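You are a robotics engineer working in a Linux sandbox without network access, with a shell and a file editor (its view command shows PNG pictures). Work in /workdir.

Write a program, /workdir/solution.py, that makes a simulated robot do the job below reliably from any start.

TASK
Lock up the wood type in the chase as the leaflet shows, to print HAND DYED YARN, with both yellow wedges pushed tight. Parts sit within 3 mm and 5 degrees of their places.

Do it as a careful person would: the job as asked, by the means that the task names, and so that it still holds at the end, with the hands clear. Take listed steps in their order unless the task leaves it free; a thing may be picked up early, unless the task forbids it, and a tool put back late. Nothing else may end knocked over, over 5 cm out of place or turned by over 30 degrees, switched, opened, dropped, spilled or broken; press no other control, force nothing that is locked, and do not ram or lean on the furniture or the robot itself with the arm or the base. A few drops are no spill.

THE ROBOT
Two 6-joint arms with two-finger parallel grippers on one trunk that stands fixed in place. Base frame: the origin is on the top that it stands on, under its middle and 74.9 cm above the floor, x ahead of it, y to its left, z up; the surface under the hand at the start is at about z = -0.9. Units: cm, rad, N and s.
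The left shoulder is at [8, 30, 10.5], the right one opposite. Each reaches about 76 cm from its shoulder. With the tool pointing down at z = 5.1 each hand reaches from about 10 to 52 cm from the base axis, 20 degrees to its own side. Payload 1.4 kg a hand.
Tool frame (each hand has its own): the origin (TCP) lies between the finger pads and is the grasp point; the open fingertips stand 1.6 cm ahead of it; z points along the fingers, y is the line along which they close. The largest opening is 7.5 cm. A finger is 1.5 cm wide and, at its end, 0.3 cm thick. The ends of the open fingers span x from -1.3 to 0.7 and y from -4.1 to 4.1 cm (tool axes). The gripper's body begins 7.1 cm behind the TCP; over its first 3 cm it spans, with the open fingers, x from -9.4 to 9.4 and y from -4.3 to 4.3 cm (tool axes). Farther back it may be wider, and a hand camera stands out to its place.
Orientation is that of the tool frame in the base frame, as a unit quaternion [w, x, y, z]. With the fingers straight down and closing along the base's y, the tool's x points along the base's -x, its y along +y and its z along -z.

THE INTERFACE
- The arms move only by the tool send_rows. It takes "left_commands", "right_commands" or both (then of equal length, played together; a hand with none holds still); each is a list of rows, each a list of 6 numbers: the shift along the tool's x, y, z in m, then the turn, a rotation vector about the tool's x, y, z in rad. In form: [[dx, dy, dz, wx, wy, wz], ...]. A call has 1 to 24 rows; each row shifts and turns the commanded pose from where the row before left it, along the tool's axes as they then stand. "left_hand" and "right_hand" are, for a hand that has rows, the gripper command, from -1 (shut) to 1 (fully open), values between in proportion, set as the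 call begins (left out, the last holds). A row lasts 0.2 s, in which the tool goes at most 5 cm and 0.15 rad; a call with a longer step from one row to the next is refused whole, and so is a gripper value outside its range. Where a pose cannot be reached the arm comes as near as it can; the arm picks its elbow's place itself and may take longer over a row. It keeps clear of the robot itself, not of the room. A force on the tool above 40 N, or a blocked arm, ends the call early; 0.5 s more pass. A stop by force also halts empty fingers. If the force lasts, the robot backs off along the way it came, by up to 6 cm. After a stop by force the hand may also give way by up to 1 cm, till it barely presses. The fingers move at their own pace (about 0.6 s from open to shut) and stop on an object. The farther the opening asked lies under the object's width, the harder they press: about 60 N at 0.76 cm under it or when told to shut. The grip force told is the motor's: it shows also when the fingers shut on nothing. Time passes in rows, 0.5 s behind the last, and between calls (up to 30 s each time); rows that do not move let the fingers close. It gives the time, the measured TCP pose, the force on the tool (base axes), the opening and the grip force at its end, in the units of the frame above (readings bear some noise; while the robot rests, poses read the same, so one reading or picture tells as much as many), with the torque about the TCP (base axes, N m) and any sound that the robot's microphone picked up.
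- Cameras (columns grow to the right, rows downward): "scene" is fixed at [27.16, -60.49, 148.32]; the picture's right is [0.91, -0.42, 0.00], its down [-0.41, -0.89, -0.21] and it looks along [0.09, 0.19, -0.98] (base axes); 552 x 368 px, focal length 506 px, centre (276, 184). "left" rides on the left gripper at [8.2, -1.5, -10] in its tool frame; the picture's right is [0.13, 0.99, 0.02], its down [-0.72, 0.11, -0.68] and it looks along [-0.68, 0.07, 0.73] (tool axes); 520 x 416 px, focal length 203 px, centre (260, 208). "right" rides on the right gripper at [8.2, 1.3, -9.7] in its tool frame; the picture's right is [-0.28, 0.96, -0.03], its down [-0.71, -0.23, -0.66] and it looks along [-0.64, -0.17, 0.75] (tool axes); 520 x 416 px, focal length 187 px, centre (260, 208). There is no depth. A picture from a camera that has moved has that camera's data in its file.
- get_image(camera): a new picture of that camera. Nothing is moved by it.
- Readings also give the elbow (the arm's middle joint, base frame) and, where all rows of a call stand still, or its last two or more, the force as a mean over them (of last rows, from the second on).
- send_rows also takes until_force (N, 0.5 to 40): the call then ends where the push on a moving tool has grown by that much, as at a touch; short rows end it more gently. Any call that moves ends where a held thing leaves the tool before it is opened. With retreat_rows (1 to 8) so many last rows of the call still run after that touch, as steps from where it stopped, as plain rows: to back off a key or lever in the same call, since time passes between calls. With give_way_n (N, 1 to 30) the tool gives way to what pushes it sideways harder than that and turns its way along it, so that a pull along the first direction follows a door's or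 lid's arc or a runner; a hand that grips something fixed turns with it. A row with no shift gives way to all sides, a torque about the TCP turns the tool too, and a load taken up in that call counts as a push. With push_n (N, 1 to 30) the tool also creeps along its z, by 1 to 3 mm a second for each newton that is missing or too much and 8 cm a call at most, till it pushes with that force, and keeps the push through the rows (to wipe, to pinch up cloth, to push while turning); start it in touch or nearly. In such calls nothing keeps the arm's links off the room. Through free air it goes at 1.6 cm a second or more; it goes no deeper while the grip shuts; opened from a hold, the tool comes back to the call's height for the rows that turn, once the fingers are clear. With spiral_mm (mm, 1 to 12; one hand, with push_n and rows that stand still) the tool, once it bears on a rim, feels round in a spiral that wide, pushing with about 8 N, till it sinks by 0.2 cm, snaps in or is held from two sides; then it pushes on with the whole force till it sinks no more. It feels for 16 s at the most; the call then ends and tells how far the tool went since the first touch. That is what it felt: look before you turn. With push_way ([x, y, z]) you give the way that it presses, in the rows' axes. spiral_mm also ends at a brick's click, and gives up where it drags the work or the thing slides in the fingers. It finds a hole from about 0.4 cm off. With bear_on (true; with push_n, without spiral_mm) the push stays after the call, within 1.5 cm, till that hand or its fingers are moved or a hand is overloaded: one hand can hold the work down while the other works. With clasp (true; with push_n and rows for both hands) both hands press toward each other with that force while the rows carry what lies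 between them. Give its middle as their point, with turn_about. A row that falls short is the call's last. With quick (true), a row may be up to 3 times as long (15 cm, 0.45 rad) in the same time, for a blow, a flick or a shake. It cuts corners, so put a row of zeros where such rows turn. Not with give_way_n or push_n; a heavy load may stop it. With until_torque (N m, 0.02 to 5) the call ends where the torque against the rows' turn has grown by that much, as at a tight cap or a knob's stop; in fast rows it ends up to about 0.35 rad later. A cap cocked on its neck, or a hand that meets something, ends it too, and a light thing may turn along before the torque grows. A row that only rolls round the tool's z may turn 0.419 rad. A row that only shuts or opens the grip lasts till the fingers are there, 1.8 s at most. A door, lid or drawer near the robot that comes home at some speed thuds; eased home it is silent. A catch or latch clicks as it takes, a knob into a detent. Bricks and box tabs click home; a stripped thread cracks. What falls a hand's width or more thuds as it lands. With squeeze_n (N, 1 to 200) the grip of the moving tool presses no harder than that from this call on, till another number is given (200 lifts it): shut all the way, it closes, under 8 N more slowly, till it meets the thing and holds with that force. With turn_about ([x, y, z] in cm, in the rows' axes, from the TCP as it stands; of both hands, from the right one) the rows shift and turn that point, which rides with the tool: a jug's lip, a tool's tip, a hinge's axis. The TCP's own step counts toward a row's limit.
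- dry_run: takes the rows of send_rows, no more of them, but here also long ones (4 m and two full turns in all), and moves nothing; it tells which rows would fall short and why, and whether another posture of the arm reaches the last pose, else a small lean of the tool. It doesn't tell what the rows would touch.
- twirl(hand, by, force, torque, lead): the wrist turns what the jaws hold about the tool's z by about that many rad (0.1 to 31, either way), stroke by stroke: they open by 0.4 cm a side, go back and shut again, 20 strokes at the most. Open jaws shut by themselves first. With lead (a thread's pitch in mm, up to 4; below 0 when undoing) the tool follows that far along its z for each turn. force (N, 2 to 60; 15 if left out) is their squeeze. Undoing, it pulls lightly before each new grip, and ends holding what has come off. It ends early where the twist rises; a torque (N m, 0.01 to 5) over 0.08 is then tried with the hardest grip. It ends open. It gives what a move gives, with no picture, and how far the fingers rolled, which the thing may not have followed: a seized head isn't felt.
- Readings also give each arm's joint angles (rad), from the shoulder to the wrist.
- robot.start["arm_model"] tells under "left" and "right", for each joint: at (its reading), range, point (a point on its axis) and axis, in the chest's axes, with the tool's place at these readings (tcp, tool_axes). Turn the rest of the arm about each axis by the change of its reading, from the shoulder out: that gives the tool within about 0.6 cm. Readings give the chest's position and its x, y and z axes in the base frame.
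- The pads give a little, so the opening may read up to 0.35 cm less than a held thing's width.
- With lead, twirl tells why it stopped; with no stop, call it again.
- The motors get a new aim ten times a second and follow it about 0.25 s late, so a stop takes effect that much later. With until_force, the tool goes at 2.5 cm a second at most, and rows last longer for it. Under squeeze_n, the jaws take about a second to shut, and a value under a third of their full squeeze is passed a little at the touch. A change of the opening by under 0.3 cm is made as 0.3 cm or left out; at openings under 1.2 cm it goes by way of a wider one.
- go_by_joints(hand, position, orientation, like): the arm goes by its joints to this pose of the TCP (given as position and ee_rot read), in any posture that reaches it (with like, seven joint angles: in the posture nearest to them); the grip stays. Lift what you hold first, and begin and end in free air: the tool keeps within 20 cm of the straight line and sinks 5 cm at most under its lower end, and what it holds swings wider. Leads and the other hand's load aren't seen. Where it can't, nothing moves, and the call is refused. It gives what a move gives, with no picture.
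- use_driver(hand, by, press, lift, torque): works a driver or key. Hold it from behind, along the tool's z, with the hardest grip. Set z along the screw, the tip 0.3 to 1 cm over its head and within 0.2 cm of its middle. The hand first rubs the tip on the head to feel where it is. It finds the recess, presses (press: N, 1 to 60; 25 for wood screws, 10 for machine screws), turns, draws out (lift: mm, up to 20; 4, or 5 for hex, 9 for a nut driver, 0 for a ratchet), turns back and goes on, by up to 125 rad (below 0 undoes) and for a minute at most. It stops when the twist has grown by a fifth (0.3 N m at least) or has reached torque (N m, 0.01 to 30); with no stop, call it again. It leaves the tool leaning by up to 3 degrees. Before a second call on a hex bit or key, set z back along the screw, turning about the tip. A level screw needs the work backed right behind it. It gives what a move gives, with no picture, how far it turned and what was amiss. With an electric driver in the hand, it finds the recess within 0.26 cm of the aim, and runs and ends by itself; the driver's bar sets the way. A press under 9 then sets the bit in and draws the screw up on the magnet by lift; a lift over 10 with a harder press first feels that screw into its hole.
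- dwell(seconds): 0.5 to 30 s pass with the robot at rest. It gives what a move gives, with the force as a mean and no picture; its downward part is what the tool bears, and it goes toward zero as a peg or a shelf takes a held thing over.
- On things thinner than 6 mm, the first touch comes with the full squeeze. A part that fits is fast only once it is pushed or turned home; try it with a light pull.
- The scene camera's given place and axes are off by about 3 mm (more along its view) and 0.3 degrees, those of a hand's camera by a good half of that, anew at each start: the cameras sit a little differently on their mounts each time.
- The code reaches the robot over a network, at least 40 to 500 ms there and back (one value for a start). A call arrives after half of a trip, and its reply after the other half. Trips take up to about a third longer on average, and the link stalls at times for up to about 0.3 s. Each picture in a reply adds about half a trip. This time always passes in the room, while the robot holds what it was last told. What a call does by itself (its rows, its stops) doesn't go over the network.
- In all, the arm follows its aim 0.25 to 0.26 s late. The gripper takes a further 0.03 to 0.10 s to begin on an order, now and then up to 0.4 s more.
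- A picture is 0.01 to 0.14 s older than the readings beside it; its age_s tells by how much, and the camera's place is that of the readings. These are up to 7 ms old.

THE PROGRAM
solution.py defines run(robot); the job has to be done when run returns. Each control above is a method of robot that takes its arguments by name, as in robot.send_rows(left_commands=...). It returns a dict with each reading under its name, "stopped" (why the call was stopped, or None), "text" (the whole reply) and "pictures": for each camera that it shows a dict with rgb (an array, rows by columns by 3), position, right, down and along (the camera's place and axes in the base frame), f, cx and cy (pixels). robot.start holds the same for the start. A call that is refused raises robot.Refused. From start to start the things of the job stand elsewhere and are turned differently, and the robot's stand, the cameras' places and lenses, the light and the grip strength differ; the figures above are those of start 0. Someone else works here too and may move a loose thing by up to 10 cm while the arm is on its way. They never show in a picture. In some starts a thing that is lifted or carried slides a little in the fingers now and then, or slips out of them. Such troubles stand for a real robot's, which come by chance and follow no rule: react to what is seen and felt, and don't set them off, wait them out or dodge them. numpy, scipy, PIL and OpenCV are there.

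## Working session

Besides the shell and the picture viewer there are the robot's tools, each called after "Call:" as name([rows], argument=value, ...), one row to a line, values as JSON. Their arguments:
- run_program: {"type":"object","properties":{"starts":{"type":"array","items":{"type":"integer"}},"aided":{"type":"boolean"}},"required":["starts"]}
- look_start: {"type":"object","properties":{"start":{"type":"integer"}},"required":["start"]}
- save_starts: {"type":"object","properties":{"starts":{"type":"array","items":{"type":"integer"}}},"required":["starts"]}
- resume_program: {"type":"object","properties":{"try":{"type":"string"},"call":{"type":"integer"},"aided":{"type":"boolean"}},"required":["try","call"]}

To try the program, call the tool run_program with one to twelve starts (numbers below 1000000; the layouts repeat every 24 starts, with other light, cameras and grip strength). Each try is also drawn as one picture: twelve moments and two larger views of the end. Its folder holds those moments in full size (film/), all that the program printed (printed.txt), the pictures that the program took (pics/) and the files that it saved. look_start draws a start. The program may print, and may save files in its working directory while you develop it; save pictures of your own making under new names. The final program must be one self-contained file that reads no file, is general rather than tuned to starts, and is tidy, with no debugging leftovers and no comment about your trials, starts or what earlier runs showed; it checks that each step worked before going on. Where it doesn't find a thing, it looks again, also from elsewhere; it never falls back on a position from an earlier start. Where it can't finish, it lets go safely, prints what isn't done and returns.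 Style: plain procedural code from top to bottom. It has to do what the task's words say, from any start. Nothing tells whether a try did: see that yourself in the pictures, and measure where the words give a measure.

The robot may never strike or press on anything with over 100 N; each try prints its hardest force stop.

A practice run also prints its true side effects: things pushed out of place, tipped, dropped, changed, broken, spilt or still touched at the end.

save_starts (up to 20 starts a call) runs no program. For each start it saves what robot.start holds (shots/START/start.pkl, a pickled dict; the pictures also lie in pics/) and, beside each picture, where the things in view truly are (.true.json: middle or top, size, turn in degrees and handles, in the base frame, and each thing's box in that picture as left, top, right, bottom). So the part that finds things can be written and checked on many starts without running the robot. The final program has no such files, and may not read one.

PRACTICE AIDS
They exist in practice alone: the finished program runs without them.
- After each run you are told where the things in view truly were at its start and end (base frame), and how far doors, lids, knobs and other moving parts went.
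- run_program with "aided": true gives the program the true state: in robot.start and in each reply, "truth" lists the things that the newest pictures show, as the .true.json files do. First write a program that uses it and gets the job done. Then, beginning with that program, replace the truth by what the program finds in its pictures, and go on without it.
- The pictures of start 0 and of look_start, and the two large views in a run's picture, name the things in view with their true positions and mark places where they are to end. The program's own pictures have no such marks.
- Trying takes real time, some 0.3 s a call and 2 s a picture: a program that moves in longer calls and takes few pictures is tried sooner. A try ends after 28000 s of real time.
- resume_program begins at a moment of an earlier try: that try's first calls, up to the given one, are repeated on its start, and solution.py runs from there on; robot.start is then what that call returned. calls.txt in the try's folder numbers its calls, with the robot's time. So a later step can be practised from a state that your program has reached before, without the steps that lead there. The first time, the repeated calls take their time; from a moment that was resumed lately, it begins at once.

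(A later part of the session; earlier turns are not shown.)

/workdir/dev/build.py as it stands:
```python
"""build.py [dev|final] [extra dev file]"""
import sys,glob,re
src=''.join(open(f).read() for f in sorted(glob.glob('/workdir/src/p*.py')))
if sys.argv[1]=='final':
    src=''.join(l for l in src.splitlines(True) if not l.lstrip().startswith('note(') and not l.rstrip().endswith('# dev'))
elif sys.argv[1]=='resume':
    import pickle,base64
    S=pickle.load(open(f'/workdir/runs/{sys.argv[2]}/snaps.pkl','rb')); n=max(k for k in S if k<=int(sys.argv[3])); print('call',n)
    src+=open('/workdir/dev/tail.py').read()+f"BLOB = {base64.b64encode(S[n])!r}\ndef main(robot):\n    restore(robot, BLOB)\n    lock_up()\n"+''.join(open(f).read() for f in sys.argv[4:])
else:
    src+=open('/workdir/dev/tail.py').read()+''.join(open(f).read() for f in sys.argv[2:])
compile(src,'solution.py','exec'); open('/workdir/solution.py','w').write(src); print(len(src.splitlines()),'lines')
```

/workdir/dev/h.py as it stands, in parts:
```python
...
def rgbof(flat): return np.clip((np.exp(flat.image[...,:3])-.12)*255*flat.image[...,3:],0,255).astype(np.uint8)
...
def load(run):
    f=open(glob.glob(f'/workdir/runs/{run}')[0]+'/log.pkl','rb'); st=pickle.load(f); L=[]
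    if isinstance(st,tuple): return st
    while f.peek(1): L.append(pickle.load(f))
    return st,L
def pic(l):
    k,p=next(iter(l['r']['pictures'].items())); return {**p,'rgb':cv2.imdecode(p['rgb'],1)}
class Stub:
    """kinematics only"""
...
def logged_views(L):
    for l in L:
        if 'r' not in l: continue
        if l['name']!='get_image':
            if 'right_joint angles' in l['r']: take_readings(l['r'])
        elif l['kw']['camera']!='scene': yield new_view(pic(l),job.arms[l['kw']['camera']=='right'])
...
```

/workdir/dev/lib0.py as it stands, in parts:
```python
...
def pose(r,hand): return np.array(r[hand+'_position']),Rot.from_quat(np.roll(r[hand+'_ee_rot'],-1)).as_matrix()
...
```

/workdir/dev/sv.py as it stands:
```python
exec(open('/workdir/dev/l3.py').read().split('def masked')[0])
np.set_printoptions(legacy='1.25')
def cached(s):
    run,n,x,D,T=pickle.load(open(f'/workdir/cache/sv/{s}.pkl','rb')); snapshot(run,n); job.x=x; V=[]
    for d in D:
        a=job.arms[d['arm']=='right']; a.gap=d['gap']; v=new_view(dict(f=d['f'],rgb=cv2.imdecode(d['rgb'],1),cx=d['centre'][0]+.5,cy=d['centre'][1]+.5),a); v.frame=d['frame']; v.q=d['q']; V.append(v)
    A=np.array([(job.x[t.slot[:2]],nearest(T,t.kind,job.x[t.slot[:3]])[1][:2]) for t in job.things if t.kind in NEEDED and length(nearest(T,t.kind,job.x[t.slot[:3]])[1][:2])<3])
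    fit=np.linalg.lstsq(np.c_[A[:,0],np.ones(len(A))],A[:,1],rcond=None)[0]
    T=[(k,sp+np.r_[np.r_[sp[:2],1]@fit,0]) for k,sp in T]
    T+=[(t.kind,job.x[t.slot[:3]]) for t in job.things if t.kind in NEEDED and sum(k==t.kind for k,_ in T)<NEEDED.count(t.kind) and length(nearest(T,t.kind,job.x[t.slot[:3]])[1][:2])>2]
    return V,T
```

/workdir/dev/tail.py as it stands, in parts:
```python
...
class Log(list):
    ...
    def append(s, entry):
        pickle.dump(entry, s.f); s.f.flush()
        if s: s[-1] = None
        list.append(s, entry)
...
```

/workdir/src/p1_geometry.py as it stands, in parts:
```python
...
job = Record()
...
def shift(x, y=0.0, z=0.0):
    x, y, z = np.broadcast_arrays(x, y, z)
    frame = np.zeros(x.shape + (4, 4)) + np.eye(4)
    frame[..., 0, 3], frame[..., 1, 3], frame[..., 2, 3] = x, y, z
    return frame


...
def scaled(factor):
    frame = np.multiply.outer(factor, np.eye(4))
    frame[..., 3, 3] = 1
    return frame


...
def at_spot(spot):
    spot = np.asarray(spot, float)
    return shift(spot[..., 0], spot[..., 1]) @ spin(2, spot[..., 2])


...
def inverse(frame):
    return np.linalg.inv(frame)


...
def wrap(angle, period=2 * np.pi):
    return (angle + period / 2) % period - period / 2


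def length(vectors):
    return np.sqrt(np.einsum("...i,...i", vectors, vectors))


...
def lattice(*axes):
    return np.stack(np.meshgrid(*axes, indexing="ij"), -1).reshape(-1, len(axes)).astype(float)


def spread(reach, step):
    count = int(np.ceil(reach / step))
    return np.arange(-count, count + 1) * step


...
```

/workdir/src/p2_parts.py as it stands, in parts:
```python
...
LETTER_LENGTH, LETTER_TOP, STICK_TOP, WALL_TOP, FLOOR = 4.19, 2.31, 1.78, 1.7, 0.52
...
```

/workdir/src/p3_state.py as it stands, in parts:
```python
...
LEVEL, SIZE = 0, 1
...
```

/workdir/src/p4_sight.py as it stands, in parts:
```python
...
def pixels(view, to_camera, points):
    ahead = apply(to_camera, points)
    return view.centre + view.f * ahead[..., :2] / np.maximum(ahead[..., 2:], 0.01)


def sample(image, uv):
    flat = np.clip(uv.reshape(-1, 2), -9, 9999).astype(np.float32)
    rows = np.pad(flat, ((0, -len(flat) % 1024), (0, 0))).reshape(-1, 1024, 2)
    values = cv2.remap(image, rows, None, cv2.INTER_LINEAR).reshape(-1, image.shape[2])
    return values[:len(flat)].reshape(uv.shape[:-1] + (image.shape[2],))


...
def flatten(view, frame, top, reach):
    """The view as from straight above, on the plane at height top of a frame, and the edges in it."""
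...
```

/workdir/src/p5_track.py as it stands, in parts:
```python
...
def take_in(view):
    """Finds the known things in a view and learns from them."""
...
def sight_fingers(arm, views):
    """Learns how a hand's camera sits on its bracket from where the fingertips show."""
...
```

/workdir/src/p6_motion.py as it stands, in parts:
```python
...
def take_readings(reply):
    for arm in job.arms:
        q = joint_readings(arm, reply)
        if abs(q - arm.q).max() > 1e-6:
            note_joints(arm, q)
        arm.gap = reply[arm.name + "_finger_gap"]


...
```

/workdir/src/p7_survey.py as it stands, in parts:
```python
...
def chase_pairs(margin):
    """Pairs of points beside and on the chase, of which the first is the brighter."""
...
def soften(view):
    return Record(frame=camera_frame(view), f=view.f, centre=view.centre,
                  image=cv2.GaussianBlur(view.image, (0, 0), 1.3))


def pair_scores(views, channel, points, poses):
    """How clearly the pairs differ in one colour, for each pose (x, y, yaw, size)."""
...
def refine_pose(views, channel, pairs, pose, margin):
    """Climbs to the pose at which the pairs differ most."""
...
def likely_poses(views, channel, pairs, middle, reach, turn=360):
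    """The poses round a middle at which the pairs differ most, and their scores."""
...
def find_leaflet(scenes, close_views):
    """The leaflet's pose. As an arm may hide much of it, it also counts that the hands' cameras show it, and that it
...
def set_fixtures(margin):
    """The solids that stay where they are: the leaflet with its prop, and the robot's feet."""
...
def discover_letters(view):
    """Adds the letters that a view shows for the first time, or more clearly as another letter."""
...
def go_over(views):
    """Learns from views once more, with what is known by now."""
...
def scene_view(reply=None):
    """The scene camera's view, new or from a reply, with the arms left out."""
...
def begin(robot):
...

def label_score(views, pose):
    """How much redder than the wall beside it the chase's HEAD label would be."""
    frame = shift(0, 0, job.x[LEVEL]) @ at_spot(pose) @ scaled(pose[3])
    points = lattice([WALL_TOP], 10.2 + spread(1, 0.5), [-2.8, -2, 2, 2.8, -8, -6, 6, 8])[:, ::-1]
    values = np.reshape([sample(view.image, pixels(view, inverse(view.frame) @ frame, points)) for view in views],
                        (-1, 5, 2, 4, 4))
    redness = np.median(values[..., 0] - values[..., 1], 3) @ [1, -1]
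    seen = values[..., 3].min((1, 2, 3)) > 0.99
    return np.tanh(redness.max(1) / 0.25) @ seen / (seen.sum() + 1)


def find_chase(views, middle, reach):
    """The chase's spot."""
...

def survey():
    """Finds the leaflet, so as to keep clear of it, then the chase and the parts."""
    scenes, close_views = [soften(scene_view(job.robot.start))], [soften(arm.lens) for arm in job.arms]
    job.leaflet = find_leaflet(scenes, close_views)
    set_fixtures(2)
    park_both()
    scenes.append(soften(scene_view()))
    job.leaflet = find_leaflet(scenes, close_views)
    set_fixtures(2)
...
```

Call:
run_program(starts=[84,85,86,1214,1200,1454,1209,1210], aided=true)

```text
start 84: the program ran to its end; ended at 2273 s after 871 calls; force stops 0; side effects: none; picture: runs/050_start84/film.png
truly, at the start (base frame, cm): iron chase middle [44.6, 26.6, 0.8], turned -140.0 degrees; letter d block middle [67.0, 53.6, 1.1], turned 159.0 degrees; letter n block middle [60.0, 64.4, 1.1], turned -147.0 degrees; letter a block middle [32.7, 15.9, 1.1], turned -56.0 degrees; letter h block middle [48.7, 3.8, 1.1], turned -20.0 degrees; furniture strip middle [68.6, 34.2, 0.8], turned 49.0 degrees; letter d block middle [25.2, 25.6, 1.1], turned 81.0 degrees; letter e block middle [13.1, 11.0, 1.1], turned 132.0 degrees; letter y block middle [18.8, -7.8, 1.1], turned 161.0 degrees; letter d block middle [51.8, 47.8, 1.1], turned 156.0 degrees; furniture strip middle [64.8, 20.3, 0.8], turned -138.0 degrees; letter n block middle [36.5, -0.4, 1.1], turned 60.0 degrees; letter r block middle [18.3, 23.5, 1.1], turned -60.0 degrees; letter a block middle [31.4, 36.5, 1.1], turned -20.0 degrees; letter y block middle [25.4, 4.2, 1.1], turned 75.0 degrees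; dark taper stick middle [62.8, 41.5, 0.8], turned -128.0 degrees
truly, at the end (base frame, cm): iron chase middle [44.6, 26.6, 0.8], turned -140.0 degrees; letter d block middle [43.3, 23.0, 1.6], turned -140.0 degrees; letter n block middle [47.7, 34.1, 1.6], turned -140.0 degrees; letter a block middle [49.6, 21.0, 1.6], turned -140.0 degrees; letter h block middle [46.9, 18.7, 1.6], turned 40.0 degrees; furniture strip middle [45.4, 28.6, 1.3], turned 40.0 degrees; letter d block middle [54.9, 25.5, 1.6], turned -140.0 degrees; letter e block middle [48.7, 27.7, 1.6], turned -140.0 degrees; letter y block middle [46.1, 25.4, 1.6], turned -140.0 degrees; letter d block middle [51.2, 29.8, 1.6], turned -140.0 degrees; furniture strip middle [49.1, 24.3, 1.3], turned -140.0 degrees; letter n block middle [52.3, 23.3, 1.6], turned 40.0 degrees; letter r block middle [45.2, 32.1, 1.6], turned -140.0 degrees; letter a block middle [42.7, 29.9, 1.6], turned -140.0 degrees; letter y block middle [39.8, 27.5, 1.6], turned -140.0 degrees; dark taper stick middle [40.8, 20.8, 1.3], turned -50.0 degrees
calls 871 real 2561 cpu 384 mem 644

start 85: the program ran to its end; ended at 1981 s after 832 calls; force stops 0; side effects: none; picture: runs/050_start85/film.png
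truly, at the start (base frame, cm): iron chase middle [46.3, -36.8, 0.4], turned 99.0 degrees; letter d block middle [24.4, -23.6, 0.7], turned 13.0 degrees; letter n block middle [17.0, -33.4, 0.7], turned -33.0 degrees; letter a block middle [46.0, -61.0, 0.7], turned -4.0 degrees; letter h block middle [37.7, 3.6, 0.7], turned -129.0 degrees; furniture strip middle [37.9, -52.2, 0.4], turned 9.0 degrees; letter d block middle [56.0, -0.4, 0.7], turned -47.0 degrees; letter e block middle [18.8, -13.1, 0.7], turned -107.0 degrees; letter y block middle [49.2, -15.5, 0.7], turned 159.0 degrees; letter d block middle [6.6, -16.4, 0.7], turned -143.0 degrees; furniture strip middle [44.6, -54.9, 0.4], turned 30.0 degrees; letter n block middle [40.6, -20.3, 0.7], turned -39.0 degrees; letter r block middle [61.7, -62.2, 0.7], turned -148.0 degrees; letter a block middle [42.5, -71.4, 0.7], turned -76.0 degrees; letter y block middle [24.4, -9.0, 0.7], turned -40.0 degrees; dark taper stick middle [17.5, -52.6, 0.4], turned -131.0 degrees
truly, at the end (base frame, cm): iron chase middle [46.3, -36.8, 0.4], turned 99.0 degrees; letter d block middle [39.8, -45.3, 1.3], turned 99.0 degrees; letter n block middle [51.4, -43.5, 1.3], turned 99.0 degrees; letter a block middle [38.6, -38.2, 1.3], turned 99.0 degrees; furniture strip middle [41.8, -39.5, 1.0], turned 99.0 degrees; letter d block middle [45.6, -44.4, 1.3], turned 99.0 degrees; letter e block middle [45.0, -41.0, 1.3], turned 99.0 degrees; letter y block middle [49.6, -32.9, 1.3], turned 99.0 degrees; letter d block middle [43.8, -33.6, 1.3], turned 99.0 degrees; furniture strip middle [47.6, -38.5, 1.0], turned -81.0 degrees; letter n block middle [39.2, -41.8, 1.3], turned -81.0 degrees; letter r block middle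 [50.8, -40.2, 1.3], turned 99.0 degrees; letter a block middle [50.3, -36.8, 1.3], turned 99.0 degrees; letter y block middle [44.4, -37.4, 1.3], turned 99.0 degrees; dark taper stick middle [43.2, -30.2, 1.0], turned -171.0 degrees; red taper stick middle [54.3, -37.5, 1.0], turned 99.0 degrees
calls 832 real 2312 cpu 263 mem 530

start 86: the program ran to its end; ended at 3690 s after 1541 calls; force stops 0; side effects: none; picture: runs/050_start86/film.png
truly, at the start (base frame, cm): iron chase middle [44.5, 9.4, 0.7], turned 13.0 degrees; letter d block middle [49.7, 26.6, 1.0], turned -161.0 degrees; letter n block middle [29.6, 2.4, 1.0], turned -13.0 degrees; letter a block middle [75.3, 25.2, 1.0], turned 53.0 degrees; letter h block middle [27.3, 9.4, 1.0], turned 140.0 degrees; furniture strip middle [58.1, 7.7, 0.8], turned 99.0 degrees; letter d block middle [38.6, -12.6, 1.0], turned -166.0 degrees; letter e block middle [38.6, 24.1, 1.0], turned 88.0 degrees; letter y block middle [18.7, 16.4, 1.0], turned 115.0 degrees; letter d block middle [20.4, -12.7, 1.0], turned -54.0 degrees; furniture strip middle [74.0, 14.3, 0.8], turned -5.0 degrees; letter n block middle [51.7, -6.6, 1.0], turned 22.0 degrees; letter r block middle [6.4, 9.7, 1.0], turned -15.0 degrees; letter a block middle [13.7, 1.3, 1.0], turned -73.0 degrees; letter y block middle [45.3, -12.6, 1.0], turned -104.0 degrees; dark taper stick middle [61.4, 24.7, 0.8], turned -129.0 degrees
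truly, at the end (base frame, cm): iron chase middle [44.5, 9.4, 0.7], turned 13.0 degrees; letter d block middle [47.3, 11.8, 1.6], turned 13.0 degrees; letter n block middle [39.4, 15.6, 1.6], turned 13.0 degrees; letter a block middle [44.7, 5.7, 1.6], turned 13.0 degrees; letter h block middle [46.1, 17.1, 1.6], turned -167.0 degrees; furniture strip middle [41.7, 13.4, 1.3], turned -167.0 degrees; letter d block middle [37.4, 9.6, 1.6], turned 13.0 degrees; letter e block middle [40.5, 10.3, 1.6], turned 13.0 degrees; letter y block middle [43.8, 11.0, 1.6], turned 13.0 degrees; letter d block middle [36.2, 14.9, 1.6], turned 13.0 degrees; furniture strip middle [42.9, 8.1, 1.3], turned 13.0 degrees; letter n block middle [38.5, 4.3, 1.6], turned 13.0 degrees; letter r block middle [41.5, 5.0, 1.6], turned 13.0 degrees; letter a block middle [42.7, 16.4, 1.6], turned 13.0 degrees; letter y block middle [48.3, 6.5, 1.6], turned 13.0 degrees; dark taper stick middle [50.4, 12.6, 1.3], turned 103.0 degrees
Giving up: the wedge will not go into its place
Not done: part 17 (wedge) is not in its place.
Not done: part 18 (wedge) is not in its place.
calls 1541 real 3603 cpu 368 mem 544

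start 1214: the program ran to its end; ended at 3444 s after 1271 calls; force stops 0; side effects: none; picture: runs/050_start1214/film.png
truly, at the start (base frame, cm): iron chase middle [44.5, 9.4, 0.7], turned 13.0 degrees; letter d block middle [49.7, 26.6, 1.0], turned -161.0 degrees; letter n block middle [29.6, 2.4, 1.0], turned -13.0 degrees; letter a block middle [75.3, 25.2, 1.0], turned 53.0 degrees; letter h block middle [27.3, 9.4, 1.0], turned 140.0 degrees; furniture strip middle [58.1, 7.7, 0.8], turned 99.0 degrees; letter d block middle [38.6, -12.6, 1.0], turned -166.0 degrees; letter e block middle [38.6, 24.1, 1.0], turned 88.0 degrees; letter y block middle [18.7, 16.4, 1.0], turned 115.0 degrees; letter d block middle [20.4, -12.7, 1.0], turned -54.0 degrees; furniture strip middle [74.0, 14.3, 0.8], turned -5.0 degrees; letter n block middle [51.7, -6.6, 1.0], turned 22.0 degrees; letter r block middle [6.4, 9.7, 1.0], turned -15.0 degrees; letter a block middle [13.7, 1.3, 1.0], turned -73.0 degrees; letter y block middle [45.3, -12.6, 1.0], turned -104.0 degrees; dark taper stick middle [61.4, 24.7, 0.8], turned -129.0 degrees
truly, at the end (base frame, cm): iron chase middle [44.4, 9.3, 0.7], turned 13.0 degrees; letter d block middle [47.2, 11.8, 1.6], turned 13.0 degrees; letter n block middle [39.4, 15.6, 1.6], turned 13.0 degrees; letter a block middle [44.6, 5.6, 1.6], turned 13.0 degrees; letter h block middle [46.0, 17.1, 1.6], turned -167.0 degrees; furniture strip middle [41.7, 13.3, 1.3], turned -167.0 degrees; letter d block middle [37.4, 9.5, 1.6], turned 13.0 degrees; letter e block middle [40.5, 10.3, 1.6], turned 13.0 degrees; letter y block middle [43.7, 11.0, 1.6], turned 13.0 degrees; letter d block middle [36.2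, 14.9, 1.6], turned 13.0 degrees; furniture strip middle [42.9, 8.0, 1.3], turned 13.0 degrees; letter n block middle [38.5, 4.2, 1.6], turned 13.0 degrees; letter r block middle [41.5, 4.9, 1.6], turned 13.0 degrees; letter a block middle [42.7, 16.3, 1.6], turned 13.0 degrees; letter y block middle [48.2, 6.4, 1.6], turned 13.0 degrees; dark taper stick middle [50.3, 12.6, 1.3], turned 103.0 degrees
calls 1271 real 3513 cpu 497 mem 601

start 1200: the program ran to its end; ended at 570 s after 198 calls; force stops 0; side effects: none; picture: runs/050_start1200/film.png
truly, at the start (base frame, cm): iron chase middle [44.9, -22.7, 0.0], turned -31.0 degrees; letter n block middle [66.8, -18.4, 0.3], turned -104.0 degrees; letter a block middle [42.6, -3.5, 0.3], turned 3.0 degrees; letter h block middle [35.4, -7.1, 0.3], turned 16.0 degrees; furniture strip middle [57.6, -28.7, 0.0], turned 60.0 degrees; letter d block middle [31.1, -36.2, 0.3], turned -168.0 degrees; letter e block middle [63.8, -51.5, 0.3], turned 160.0 degrees; letter y block middle [34.2, 0.5, 0.3], turned -32.0 degrees; letter d block middle [13.4, 2.3, 0.3], turned 54.0 degrees; furniture strip middle [36.1, -44.9, 0.0], turned 42.0 degrees; letter n block middle [10.6, -15.4, 0.3], turned 86.0 degrees; letter r block middle [20.5, -38.3, 0.3], turned 10.0 degrees; letter a block middle [28.7, -13.4, 0.3], turned 54.0 degrees; letter y block middle [76.2, -25.7, 0.3], turned -38.0 degrees; dark taper stick middle [63.6, -33.3, 0.0], turned 54.0 degrees; red taper stick middle [77.7, -38.7, 0.0], turned 51.0 degrees
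truly, at the end (base frame, cm): iron chase middle [44.9, -22.7, 0.0], turned -31.0 degrees; letter d block middle [15.0, -24.6, 0.3], turned 140.0 degrees; letter n block middle [66.8, -18.4, 0.3], turned -104.0 degrees; letter a block middle [42.6, -3.5, 0.3], turned 3.0 degrees; letter h block middle [40.7, -17.3, 0.8], turned 59.0 degrees; furniture strip middle [57.6, -28.7, 0.0], turned 60.0 degrees; letter d block middle [31.1, -36.2, 0.3], turned -168.0 degrees; letter e block middle [63.8, -51.5, 0.3], turned 160.0 degrees; letter y block middle [34.2, 0.5, 0.3], turned -32.0 degrees; letter d block middle [35.5, -25.9, 0.8], turned 59.0 degrees; furniture strip middle [40.4, -23.0, 0.6], turned 59.0 degrees; letter n block middle [37.2, -23.1, 0.8], turned 59.0 degrees; letter a block middle [38.9, -20.2, 0.8], turned 59.0 degrees; letter y block middle [76.2, -25.7, 0.3], turned -38.0 degrees; dark taper stick middle [63.6, -33.3, 0.0], turned 54.0 degrees; red taper stick middle [77.7, -38.7, 0.0], turned 51.0 degrees
Giving up: the fingers find no room beside the strip
Not done: part 1 (D) is not in its place.
Not done: part 2 (N) is not in its place.
Not done: part 3 (A) is not in its place.
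Not done: part 4 (H) is not in its place.
Not done: part 5 (strip) is not in its place.
Not done: part 6 (D) is not in its place.
Not done: part 7 (E) is not in its place.
Not done: part 8 (Y) is not in its place.
Not done: part 9 (D) is not in its place.
Not done: part 10 (strip) is not in its place.
Not done: part 11 (N) is not in its place.
Not done: part 12 (R) is not in its place.
Not done: part 13 (A) is not in its place.
Not done: part 14 (Y) is not in its place.
Not done: part 15 (dark taper) is not in its place.
Not done: part 16 (red taper) is not in its place.
Not done: part 17 (wedge) is not in its place.
Not done: part 18 (wedge) is not in its place.
calls 198 real 914 cpu 175 mem 514

start 1454: the program ran to its end; ended at 2293 s after 1000 calls; force stops 0; side effects: none; picture: runs/050_start1454/film.png
truly, at the start (base frame, cm): iron chase middle [44.5, 9.4, 0.7], turned 13.0 degrees; letter d block middle [49.7, 26.6, 1.0], turned -161.0 degrees; letter n block middle [29.6, 2.4, 1.0], turned -13.0 degrees; letter a block middle [75.3, 25.2, 1.0], turned 53.0 degrees; letter h block middle [27.3, 9.4, 1.0], turned 140.0 degrees; furniture strip middle [58.1, 7.7, 0.8], turned 99.0 degrees; letter d block middle [38.6, -12.6, 1.0], turned -166.0 degrees; letter e block middle [38.6, 24.1, 1.0], turned 88.0 degrees; letter y block middle [18.7, 16.4, 1.0], turned 115.0 degrees; letter d block middle [20.4, -12.7, 1.0], turned -54.0 degrees; furniture strip middle [74.0, 14.3, 0.8], turned -5.0 degrees; letter n block middle [51.7, -6.6, 1.0], turned 22.0 degrees; letter r block middle [6.4, 9.7, 1.0], turned -15.0 degrees; letter a block middle [13.7, 1.3, 1.0], turned -73.0 degrees; letter y block middle [45.3, -12.6, 1.0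], turned -104.0 degrees; dark taper stick middle [61.4, 24.7, 0.8], turned -129.0 degrees
truly, at the end (base frame, cm): iron chase middle [44.5, 9.4, 0.7], turned 13.0 degrees; letter d block middle [47.2, 11.8, 1.6], turned 13.0 degrees; letter n block middle [39.4, 15.6, 1.6], turned 13.0 degrees; letter a block middle [44.7, 5.7, 1.6], turned 13.0 degrees; letter h block middle [46.1, 17.1, 1.6], turned -167.0 degrees; furniture strip middle [41.7, 13.4, 1.3], turned -167.0 degrees; letter d block middle [36.2, 14.9, 1.6], turned 13.0 degrees; letter e block middle [40.5, 10.3, 1.6], turned 13.0 degrees; letter y block middle [43.8, 11.1, 1.6], turned 13.0 degrees; letter d block middle [37.4, 9.6, 1.6], turned 13.0 degrees; furniture strip middle [42.9, 8.1, 1.3], turned 13.0 degrees; letter n block middle [38.5, 4.3, 1.6], turned 13.0 degrees; letter r block middle [41.5, 5.0, 1.6], turned 13.0 degrees; letter a block middle [42.7, 16.4, 1.6], turned 13.0 degrees; letter y block middle [48.3, 6.5, 1.6], turned 13.0 degrees; dark taper stick middle [50.4, 12.6, 1.3], turned 103.0 degrees
calls 1000 real 2553 cpu 325 mem 562

start 1209: the program ran to its end; ended at 1711 s after 738 calls; force stops 0; side effects: none; picture: runs/050_start1209/film.png
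truly, at the start (base frame, cm): iron chase middle [32.5, -17.3, 0.0], turned -81.0 degrees; letter d block middle [51.3, 12.2, 0.4], turned 114.0 degrees; letter n block middle [35.4, 18.6, 0.4], turned 97.0 degrees; letter a block middle [11.5, -0.1, 0.4], turned 141.0 degrees; letter h block middle [20.1, -1.4, 0.4], turned 5.0 degrees; furniture strip middle [24.3, -36.5, 0.1], turned 8.0 degrees; letter d block middle [41.4, -51.5, 0.4], turned 143.0 degrees; letter e block middle [48.9, -14.4, 0.4], turned -56.0 degrees; letter y block middle [10.9, 14.0, 0.4], turned -176.0 degrees; letter d block middle [26.8, 7.7, 0.4], turned 49.0 degrees; furniture strip middle [23.0, -42.2, 0.1], turned -163.0 degrees; letter n block middle [16.4, -18.1, 0.4], turned -50.0 degrees; letter r block middle [47.0, -5.9, 0.4], turned 117.0 degrees; letter a block middle [50.8, -27.9, 0.4], turned 149.0 degrees; letter y block middle [42.2, 5.6, 0.4], turned 4.0 degrees; dark taper stick middle [21.4, -55.3, 0.1], turned 161.0 degrees
truly, at the end (base frame, cm): iron chase middle [32.5, -17.3, 0.0], turned -81.0 degrees; letter d block middle [34.9, -20.5, 0.9], turned -81.0 degrees; letter n block middle [27.5, -10.6, 0.9], turned -81.0 degrees; letter a block middle [28.5, -17.3, 0.9], turned -81.0 degrees; letter h block middle [40.7, -19.7, 0.9], turned -81.0 degrees; furniture strip middle [37.0, -14.7, 0.7], turned -81.0 degrees; letter d block middle [39.1, -8.9, 0.9], turned -81.0 degrees; letter e block middle [33.8, -13.1, 0.9], turned -81.0 degrees; letter y block middle [29.1, -21.2, 0.9], turned -81.0 degrees; letter d block middle [33.3, -9.8, 0.9], turned -81.0 degrees; furniture strip middle [31.2, -15.6, 0.7], turned 99.0 degrees; letter n block middle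 [39.6, -12.4, 0.9], turned 99.0 degrees; letter r block middle [28.0, -13.9, 0.9], turned -81.0 degrees; letter a block middle [40.2, -16.0, 0.9], turned -81.0 degrees; letter y block middle [34.4, -16.7, 0.9], turned -81.0 degrees; dark taper stick middle [35.5, -23.9, 0.7], turned 9.0 degrees
calls 738 real 2084 cpu 244 mem 521

start 1210: the program ran to its end; ended at 1994 s after 783 calls; force stops 0; side effects: none; picture: runs/050_start1210/film.png
truly, at the start (base frame, cm): iron chase middle [41.8, -20.6, 0.5], turned -45.0 degrees; letter d block middle [3.3, -10.7, 0.8], turned 45.0 degrees; letter a block middle [33.7, 5.5, 0.8], turned -34.0 degrees; letter h block middle [17.2, 3.4, 0.8], turned 13.0 degrees; furniture strip middle [24.9, -31.8, 0.6], turned -179.0 degrees; letter d block middle [21.8, 13.8, 0.8], turned -18.0 degrees; letter e block middle [34.8, 17.5, 0.8], turned 56.0 degrees; letter y block middle [19.2, -13.5, 0.8], turned 89.0 degrees; letter d block middle [39.4, -0.5, 0.8], turned -113.0 degrees; furniture strip middle [52.9, -37.2, 0.6], turned 46.0 degrees; letter n block middle [73.2, -32.5, 0.8], turned 160.0 degrees; letter r block middle [48.5, -35.4, 0.8], turned -153.0 degrees; letter a block middle [26.0, -7.6, 0.8], turned 80.0 degrees; letter y block middle [60.6, -23.8, 0.8], turned -50.0 degrees; dark taper stick middle [56.7, -40.1, 0.6], turned 48.0 degrees; red taper stick middle [62.4, -57.1, 0.6], turned -20.0 degrees
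truly, at the end (base frame, cm): iron chase middle [41.8, -20.6, 0.5], turned -45.0 degrees; letter d block middle [45.7, -21.8, 1.4], turned -45.0 degrees; letter n block middle [44.6, -12.3, 1.4], turned 135.0 degrees; letter a block middle [38.5, -23.0, 1.4], turned -45.0 degrees; letter h block middle [49.9, -17.6, 1.4], turned -45.0 degrees; furniture strip middle [43.9, -15.8, 1.1], turned 135.0 degrees; letter d block middle [37.9, -14.0, 1.4], turned -45.0 degrees; letter e block middle [40.3, -16.5, 1.4], turned -45.0 degrees; letter y block middle [42.9, -19.0, 1.4], turned -45.0 degrees; letter d block middle [42.0, -9.8, 1.4], turned -45.0 degrees; furniture strip middle [39.7, -20.0, 1.1], turned -45.0 degrees; letter n block middle [33.6, -18.2, 1.4], turned 135.0 degrees; letter r block middle [36.0, -20.5, 1.4], turned -45.0 degrees; letter a block middle [47.2, -14.9, 1.4], turned -45.0 degrees; letter y block middle [41.4, -25.8, 1.4], turned -45.0 degrees; dark taper stick middle [48.2, -24.2, 1.1], turned 45.0 degrees
calls 783 real 2328 cpu 252 mem 525
```

```bash
cd /workdir && head -12 runs/050_start1200/notes.txt | cut -c1-260; echo; grep -n "wedge" runs/050_start86/notes.txt | cut -c1-200 | head -70
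```

```text
3 leaflet [58.2  -6.55  5.69  1.04] chase [ 45.49 -22.98]
33 anchor [-0.   -0.   -0.   -0.01  0.    0.  ]
43 anchor [-0.    0.01 -0.   -0.01  0.   -0.  ]
54 leaflet [58.6  -5.95  5.68  1.03] chase [ 46.44 -22.48   0.99] [-0.72  0.99]
54 stock 20 [] []
54 things chase:0.44 Y:0.79 D:0.72 D:0.75 E:0.71 D:0.69 N:0.61 Y:0.60 A:0.67 R:0.64 H:0.61 S of size 1.07:0.53 A:0.51 N:0.58 strip:0.68 strip:0.74 red taper:0.74 dark taper:0.63 wedge:0.85 wedge:0.80 block on its end:0.74
54 off D loose
54 fetch D [14.12  2.51  0.96] right 0.34 at [-0.    0.    2.15] z [ 0.  0. -1.] y [0. 1. 0.]
56 anchor [0.   0.01 0.   0.01 0.01 0.  ]
59 descend [-0.    0.13  0.04]
61 descend [0.14 0.06 0.08]
62 grip D 4.15 4.12

3:47 stock 20 [] [('strip', array([74., 15.]), 0.57, 1.1, 0.13), ('A', array([76., 26.]), 0.56, 0.4, 0.09), ('wedge', array([28., 23.]), 0.5, 4.2, 0.1)]
8:66 things chase:0.71 D:0.66 D:0.72 D:0.76 O:0.64 E:0.63 R:0.66 Y:0.67 N:0.47 Y:0.49 H:0.75 A:0.63 A:0.57 N:0.61 dark taper:0.85 red taper:0.74 strip:0.67 strip:0.68 wedge:0.64 wedge:0.63 block on it
474:906 off wedge loose
475:906 fetch wedge [28.21 23.13 -2.71] left 19.79 at [ 0.  -0.   2.4] z [-0.  0. -1.] y [-0. -1.  0.]
478:914 grip wedge 1.76 1.83
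487:927 off wedge loose
488:927 fetch wedge [41.44 24.07  1.31] left 19.30 at [-0.11  0.    2.44] z [ 0.12  0.   -0.99] y [0. 1. 0.]
491:934 grip wedge 1.78 1.75
500:946 off wedge loose
501:946 fetch wedge [40.33 24.06  0.56] left 19.11 at [-0.   0.   2.4] z [ 0.  0. -1.] y [0. 1. 0.]
504:952 grip wedge 1.76 1.71
513:964 off wedge loose
514:964 fetch wedge [38.48 22.59 -0.35] left 18.99 at [-0.   -0.11  2.44] z [ 0.    0.12 -0.99] y [-1.  0.  0.]
517:970 grip wedge 4.28 4.28
526:983 off wedge loose
527:983 fetch wedge [40.53 24.57 -0.82] left 19.39 at [-0.   0.   2.4] z [ 0.  0. -1.] y [0. 1. 0.]
530:989 grip wedge 1.76 1.74
539:1001 off wedge loose
540:1001 fetch wedge [46.1  25.02 -1.75] left 19.22 at [ 0.32 -0.    2.46] z [-0.35  0.   -0.94] y [-0. -1.  0.]
543:1008 grip wedge 1.71 1.81
552:1023 off wedge loose
553:1023 fetch wedge [37.24 22.81  2.98] left 19.70 at [0.   0.11 2.44] z [-0.   -0.12 -0.99] y [ 1. -0.  0.]
556:1032 grip wedge 4.28 4.27
565:1045 off wedge loose
566:1045 fetch wedge [39.52 23.84  0.4 ] left 19.21 at [-0.   0.   2.4] z [ 0.  0. -1.] y [0. 1. 0.]
569:1051 grip wedge 1.76 1.72
578:1063 off wedge loose
579:1063 fetch wedge [38.24 24.32 -0.12] left 19.34 at [-0.   0.   2.4] z [ 0.  0. -1.] y [0. 1. 0.]
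582:1071 grip wedge 1.76 1.71
591:1086 off wedge loose
592:1086 fetch wedge [44.17 25.46 -1.74] left 19.66 at [-0.   0.   2.4] z [ 0.  0. -1.] y [0. 1. 0.]
595:1092 grip wedge 1.76 1.72
604:1105 off wedge loose
605:1105 fetch wedge [39.9  24.48  0.  ] left 18.96 at [-0.   -0.31  2.44] z [ 0.    0.12 -0.99] y [-1.  0.  0.]
608:1111 grip wedge 4.28 4.27
617:1126 off wedge loose
618:1126 fetch wedge [44.33 24.66 -1.84] left 19.21 at [ 0.21 -0.    2.46] z [-0.24  0.   -0.97] y [-0. -1.  0.]
621:1132 grip wedge 1.73 1.81
630:1146 off wedge loose
631:1146 fetch wedge [30.95  4.07  1.75] left 18.67 at [0.  0.  2.4] z [-0. -0. -1.] y [ 1. -0.  0.]
634:1153 grip wedge 4.28 4.27
643:1167 off wedge loose
644:1167 fetch wedge [31.69  1.94  0.15] left 18.77 at [0.  0.  2.4] z [-0. -0. -1.] y [ 1. -0.  0.]
647:1173 grip wedge 4.28 4.27
656:1185 off wedge loose
657:1185 fetch wedge [31.83  1.29 -0.69] right 18.49 at [ 0.  -0.   2.4] z [-0.  0. -1.] y [-0. -1.  0.]
660:1194 grip wedge 1.76 1.85
669:1210 off wedge loose
670:1210 fetch wedge [32.55  1.03 -1.93] right 18.99 at [-0.  -0.   2.4] z [ 0.  0. -1.] y [-1.  0.  0.]
673:1216 grip wedge 4.28 4.27
682:1229 off wedge loose
683:1229 fetch wedge [44.03 -4.55 -2.8 ] right 19.24 at [ 0.11 -0.    2.44] z [-0.12  0.   -0.99] y [-0. -1.  0.]
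686:1235 grip wedge 1.74 1.81
695:1249 off wedge loose
696:1249 fetch wedge [47.5  -4.15  2.69] right 19.47 at [0.   0.41 2.46] z [-0.   -0.24 -0.97] y [ 1. -0.  0.]
699:1255 grip wedge 4.28 4.27
708:1272 off wedge loose
709:1272 fetch wedge [47.16 -5.08  0.82] right 18.89 at [-0.  -0.   2.4] z [ 0.  0. -1.] y [-1.  0.  0.]
712:1281 grip wedge 4.28 4.27
721:1294 off wedge loose
722:1294 fetch wedge [46.65 -4.55  0.8 ] right 19.35 at [-0.31  0.    2.44] z [ 0.12  0.   -0.99] y [0. 1. 0.]
725:1301 grip wedge 1.81 1.74
734:1314 off wedge loose
735:1314 fetch wedge [46.64 -4.82 -0.05] left 20.08 at [-0.32  0.    2.46] z [ 0.35  0.   -0.94] y [0. 1. 0.]
738:1326 grip wedge 1.82 1.76
747:1340 off wedge loose
748:1340 fetch wedge [29.55  3.72 -1.3 ] right 19.63 at [ 0.  -0.   2.4] z [-0.  0. -1.] y [-0. -1.  0.]
751:1349 grip wedge 1.76 1.83
760:1361 off wedge loose
761:1361 fetch wedge [31.38  4.85 -0.89] left 19.24 at [0.11 0.   2.44] z [-0.12  0.   -0.99] y [0. 1. 0.]
```

View /workdir/runs/050_start1200/film.png

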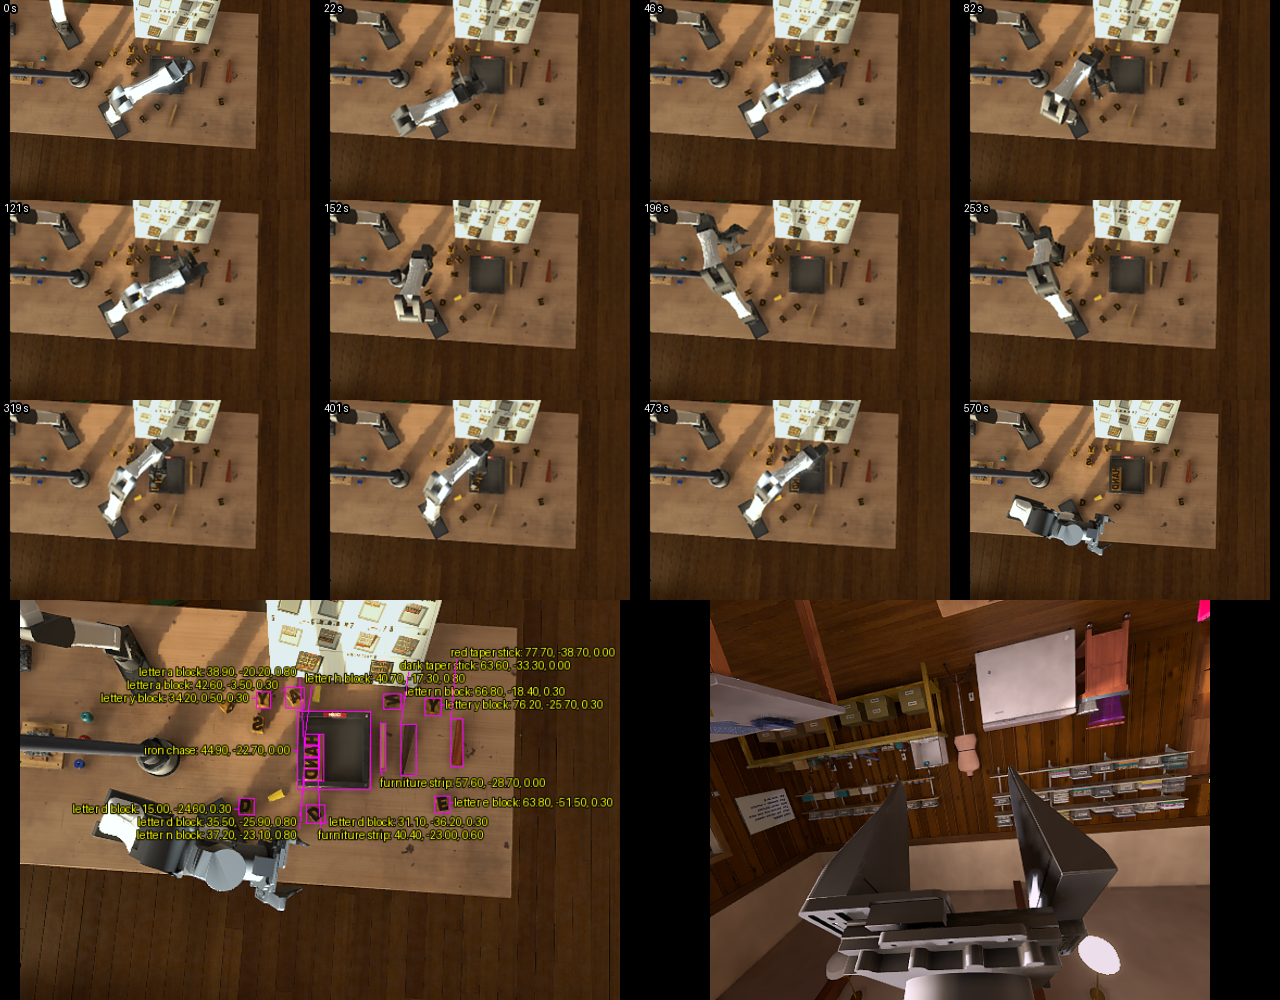

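```bash
cd /workdir && cat dev/l13.py; cat > dev/l18.py <<'E'
exec(open('/workdir/dev/h.py').read())
np.set_printoptions(legacy='1.25')
def upto_chase(run):
    st,L=load(run); begin(Stub(st))
    scenes, close_views = [soften(scene_view(st))], [soften(arm.lens) for arm in job.arms]
    for l in L:
        if l['name']=='get_image': scenes.append(soften(scene_view(dict(pictures=dict(scene=pic(l)))))); break
        if 'r' in l: take_readings(l['r'])
    job.leaflet = find_leaflet(scenes, close_views); set_fixtures(2); front = (at_spot(job.leaflet) @ shift(0, -23))[:2, 3]
    c0=find_chase(scenes, front, 20); job.middle=c0[:2]; trip=logged_views(L); views=[]
    for view in islice(trip,20): take_in(view); views.append(view); discover_letters(view)
    for arm in job.arms: sight_fingers(arm, [arm.lens] + [view for view in views if view.arm is arm])
    go_over(views); return views,scenes,front,c0
if __name__=='__main__':
    views,scenes,front,c0=upto_chase(sys.argv[1]); V=[soften(v) for v in views]+scenes; print(c0)
    poses, scores = likely_poses(V, 0, chase_pairs, front, (20, 20), 90); print(np.c_[poses,scores][:5])
    scores = scores - 0.01 * length(poses[:, :2] - front[:2])
    poses = [refine_pose(V, 0, chase_pairs, poses[scores.argmax()] + [0, 0, k * np.pi / 2, 0], 0.5) for k in range(4)]
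    for p in poses: print(p,label_score(V,p),pair_scores(V,0,chase_pairs(0.5),p[None]),[round(2*label_score([v],p),1) for v in V])
    fr=shift(0,0,job.x[LEVEL])@at_spot(poses[0]); ims=[rgbof(flatten(v,fr,1.7,15)) for v in views]; ims=[i for i in ims if (i.max(2)>0).mean()>0.3]
    ims+=[0*ims[0]]*(-len(ims)%5); cv2.imwrite('v/a.png',np.vstack([np.hstack(ims[i:i+5]) for i in range(0,len(ims),5)])[...,::-1])
E
python dev/l18.py 050_start1200
```

```text
exec(open('/workdir/dev/l3.py').read().split('def masked')[0])
done=set(); R=[]
for f in sorted(glob.glob('runs/0[1-9]*/notes.txt'))[::-1]:
    run=f.split('/')[1]; s=int(run.split('start')[1])
    if s in done or not os.path.exists(f'runs/{run}/log.pkl') or ' stock ' not in open(f).read(): continue
    done.add(s); g=open(f'runs/{run}/log.pkl','rb'); st=pickle.load(g)
    if isinstance(st,tuple): st,L=st
    else: L=[pickle.load(g) for _ in range(9)]
    begin(Stub(st)); scenes, close_views = [soften(scene_view(st))], [soften(arm.lens) for arm in job.arms]
    for l in L:
        if l['name']=='get_image': scenes.append(soften(scene_view(dict(pictures=dict(scene=pic(l)))))); break
        if 'r' in l: take_readings(l['r'])
    p=find_leaflet(scenes, close_views); c=find_chase(scenes,(at_spot(p) @ shift(0, -23))[:2, 3],20); t=[sp for k,sp in true_things(s)[0] if k=='chase'][0]
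    R.append([s,length(p[:2]-TRUE[s%24][:2]),length((c-t)[:2]),abs(wrap(c[2]-t[2]))])
R=np.array(R); print(len(R)); [print(R[np.argsort(-R[:,k])[:4]]) for k in (1,2,3)]
[ 45.49 -22.98   5.74]
[[ 46.44 -22.48   0.99   1.14   0.56]
 [ 46.44 -24.23   1.02   1.06   0.52]
 [ 45.29 -23.88   0.89   1.07   0.5 ]
 [ 46.74 -22.58   1.07   1.13   0.55]
 [ 46.84 -22.28   1.11   1.13   0.53]]
[ 46.44 -22.48   0.99   1.14] 0.08593058287322625 [0.56] [0.2, 0.0, 0.0, 0.1, 0.0, 0.0, 0.0, 0.0, 0.0, 0.0, 0.0, 0.0, 0.0, 0.0, 0.0, 0.0, 0.0, 0.0, 0.0, 0.0, 0.0, 0.0]
[ 47.29 -22.63   2.57   1.14] 0.04515706050674892 [0.49] [0.0, 0.2, 0.0, 0.0, 0.0, 0.0, 0.0, 0.0, 0.0, 0.0, 0.0, 0.0, 0.0, 0.0, 0.0, 0.0, 0.0, 0.0, 0.0, 0.0, 0.0, -0.0]
[ 46.59 -22.48   4.11   1.13] 0.050088546529016176 [0.49] [0.0, 0.0, 0.0, 0.0, 0.0, 0.0, 0.0, 0.0, 0.0, 0.0, 0.0, 0.1, 0.0, 0.0, 0.0, 0.0, 0.0, 0.0, 0.0, 0.0, 0.0, 0.0]
[ 47.69 -22.18   5.72   1.14] 0.012005640422217408 [0.55] [0.0, 0.0, 0.0, -0.0, 0.0, 0.0, 0.0, 0.0, 0.0, 0.0, 0.0, 0.0, 0.0, 0.0, 0.0, 0.0, 0.0, 0.0, 0.0, 0.0, 0.0, 0.0]
```

View /workdir/v/a.png

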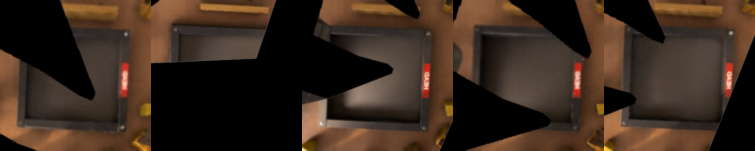

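```bash
cd /workdir && python - <<'E'
s=open('src/p7_survey.py').read()
a=s.index('def label_score(views'); b=s.index('def survey():')
s=s[:a]+'''def label_scores(views, poses):
    """How much redder than the wall beside it the chase's HEAD label would be, for each pose."""
    frames = shift(0, 0, job.x[LEVEL]) @ at_spot(poses) @ scaled(poses[:, 3])
    points = lattice([-2.8, -2, 2, 2.8, -7, -4.6, 4.6, 7], [10.17], [WALL_TOP])
    values = np.array([sample(view.image, pixels(view, inverse(view.frame) @ frames, points)) for view in views])
    redness, seen = values[..., 0] - values[..., 1], values[..., 3].min(2) > 0.99
    contrasts = np.tanh((redness[..., :4].mean(2) - redness[..., 4:].max(2)) / 0.4).clip(0)
    return (contrasts * seen).sum(0) / (seen.sum(0) + 0.5)


def find_chase(views, middle, reach):
    """The chase's spot: roughly by its dark shape, which a shadow may widen, and then by its label too."""
    poses, scores = likely_poses(views, 0, chase_pairs, middle, (reach, reach), 90)
    x, y, yaw, _ = poses[(scores - 0.01 * length(poses[:, :2] - middle[:2])).argmax()]
    yaws = yaw + lattice(np.arange(4) * np.pi / 2, spread(0.08, 0.04)).sum(1)
    poses = lattice(x + spread(3.2, 0.4), y + spread(3.2, 0.4), yaws, [job.x[SIZE]])
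    return poses[(pair_scores(views, 0, chase_pairs(0.5), poses) + label_scores(views, poses)).argmax(), :3]


'''+s[b:]
open('src/p7_survey.py','w').write(s)
E
python dev/build.py dev && cat > dev/l19.py <<'E'
exec(open('/workdir/dev/sv.py').read())
import glob
S=[int(a) for a in sys.argv[1:]] or sorted(int(os.path.basename(p)[:-4]) for p in glob.glob('cache/sv/*.pkl')); out=[]
for s in S:
    V,T=cached(s); soft=[soften(v) for v in V[:20]]; t=job.x[job.chase.slot[:3]]; front = (at_spot(job.leaflet) @ shift(0, -23))[:2, 3]
    c=find_chase(soft,front,20); d=c-t; d[2]=wrap(d[2])*57
    ls=[label_scores(soft,lattice(t[0]+spread(3.2,.4),t[1]+spread(3.2,.4),[t[2]+k*np.pi/2],[job.x[SIZE]])).max() for k in range(4)]
    out.append(f'{s}: {length(d[:2]):.1f} {d[2]:.0f} {ls[0]:.2f}/{max(ls[1:]):.2f}')
print(' | '.join(out))
E
export OMP_NUM_THREADS=1 OPENBLAS_NUM_THREADS=1; (python dev/l19.py > /tmp/a.txt 2>&1 & python dev/l13.py > /tmp/b.txt 2>&1; wait); cat /tmp/a.txt /tmp/b.txt; sed -n 470,500p runs/050_start86/notes.txt | cut -c1-200
```

```text
2745 lines
5: 0.3 -1 0.73/0.04 | 14: 0.2 -0 0.87/0.03 | 16: 0.1 -0 0.79/0.06 | 17: 0.1 -1 0.84/0.11 | 18: 0.1 0 0.66/0.18 | 19: 0.0 -1 0.87/0.38 | 20: 0.3 -0 0.85/0.10 | 21: 0.4 -0 0.84/0.02 | 22: 0.9 -4 0.76/0.03 | 23: 0.2 1 0.84/0.02 | 25: 0.1 -1 0.79/0.03 | 26: 0.2 -0 0.51/0.02 | 30: 0.1 -1 0.86/0.07 | 31: 0.4 -0 0.78/0.07 | 32: 0.3 -0 0.81/0.03 | 34: 0.3 -1 0.83/0.03 | 35: 0.4 -0 0.81/0.15 | 37: 0.4 -1 0.78/0.03 | 39: 0.1 1 0.88/0.03 | 41: 0.4 -0 0.78/0.09 | 42: 0.3 0 0.82/0.25 | 43: 0.3 0 0.65/0.41 | 49: 0.3 1 0.79/0.02 | 50: 0.2 -0 0.80/0.02 | 51: 0.1 1 0.80/0.02 | 52: 0.2 0 0.86/0.03 | 53: 1.6 11 0.77/0.18 | 54: 0.1 1 0.77/0.08 | 55: 0.4 0 0.63/0.03 | 56: 0.2 -3 0.77/0.06 | 57: 0.0 -1 0.77/0.02 | 58: 0.3 0 0.84/0.06 | 59: 0.1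 0 0.79/0.22 | 65: 0.1 1 0.57/0.14 | 72: 0.3 0 0.83/0.03 | 74: 0.2 1 0.75/0.02 | 79: 0.5 1 0.79/0.14 | 84: 1.0 -4 0.64/0.10 | 85: 0.2 -0 0.77/0.09 | 86: 0.3 -0 0.86/0.10 | 1204: 0.5 0 0.70/0.02 | 1213: 0.2 -1 0.81/0.15 | 1214: 0.1 -1 0.85/0.06 | 1454: 0.2 0 0.86/0.03
63
[[65.    1.45  0.64  0.02]
 [72.    1.22  2.99  0.05]
 [35.    1.05  0.83  0.02]
 [39.    1.03  0.22  0.02]]
[[  72.      1.22    2.99    0.05]
 [  85.      0.72    1.66    0.01]
 [1210.      0.96    1.6     0.06]
 [  21.      0.54    1.46    0.04]]
[[  84.      0.71    0.81    0.07]
 [  10.      0.54    0.2     0.06]
 [  34.      0.25    0.88    0.06]
 [1210.      0.96    1.6     0.06]]
899 push plan right 3.42 0.25
902 descend [ 0.07 -0.09  0.01]
904 pushed 0 0.25
906 off red taper [ 0.09 -0.09 -0.13] 
906 off wedge loose
906 fetch wedge [28.21 23.13 -2.71] left 19.79 at [ 0.  -0.   2.4] z [-0.  0. -1.] y [-0. -1.  0.]
911 descend [0.16 0.04 0.01]
913 descend [ 0.02  0.06 -0.12]
914 grip wedge 1.76 1.83
915 deliver [inf]
915 relay [41.47 24.15  1.28] 17.25
918 slid -0.01 0.34 0.34
919 descend [0.02 0.07 0.08]
920 slid -0.01 0.33 0.33
921 descend [-0.08 -0.03 -0.03]
922 descend [0.12 0.04 0.12]
923 descend [ 0.1   0.03 -0.1 ]
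927 off wedge loose
927 fetch wedge [41.44 24.07  1.31] left 19.30 at [-0.11  0.    2.44] z [ 0.12  0.   -0.99] y [0. 1. 0.]
931 descend [ 0.17 -0.09 -0.04]
933 descend [0.04 0.12 0.15]
934 grip wedge 1.78 1.75
935 deliver [inf]
935 relay [40.23 23.98  0.58] 16.95
937 slid 0.06 0.43 0.43
938 descend [0.05 0.08 0.14]
939 slid -0.01 0.43 0.43
940 descend [-0.02 -0.07  0.1 ]
941 descend [ 0.02 -0.05 -0.03]
942 descend [-0.02 -0.   -0.16]
946 off wedge loose
```

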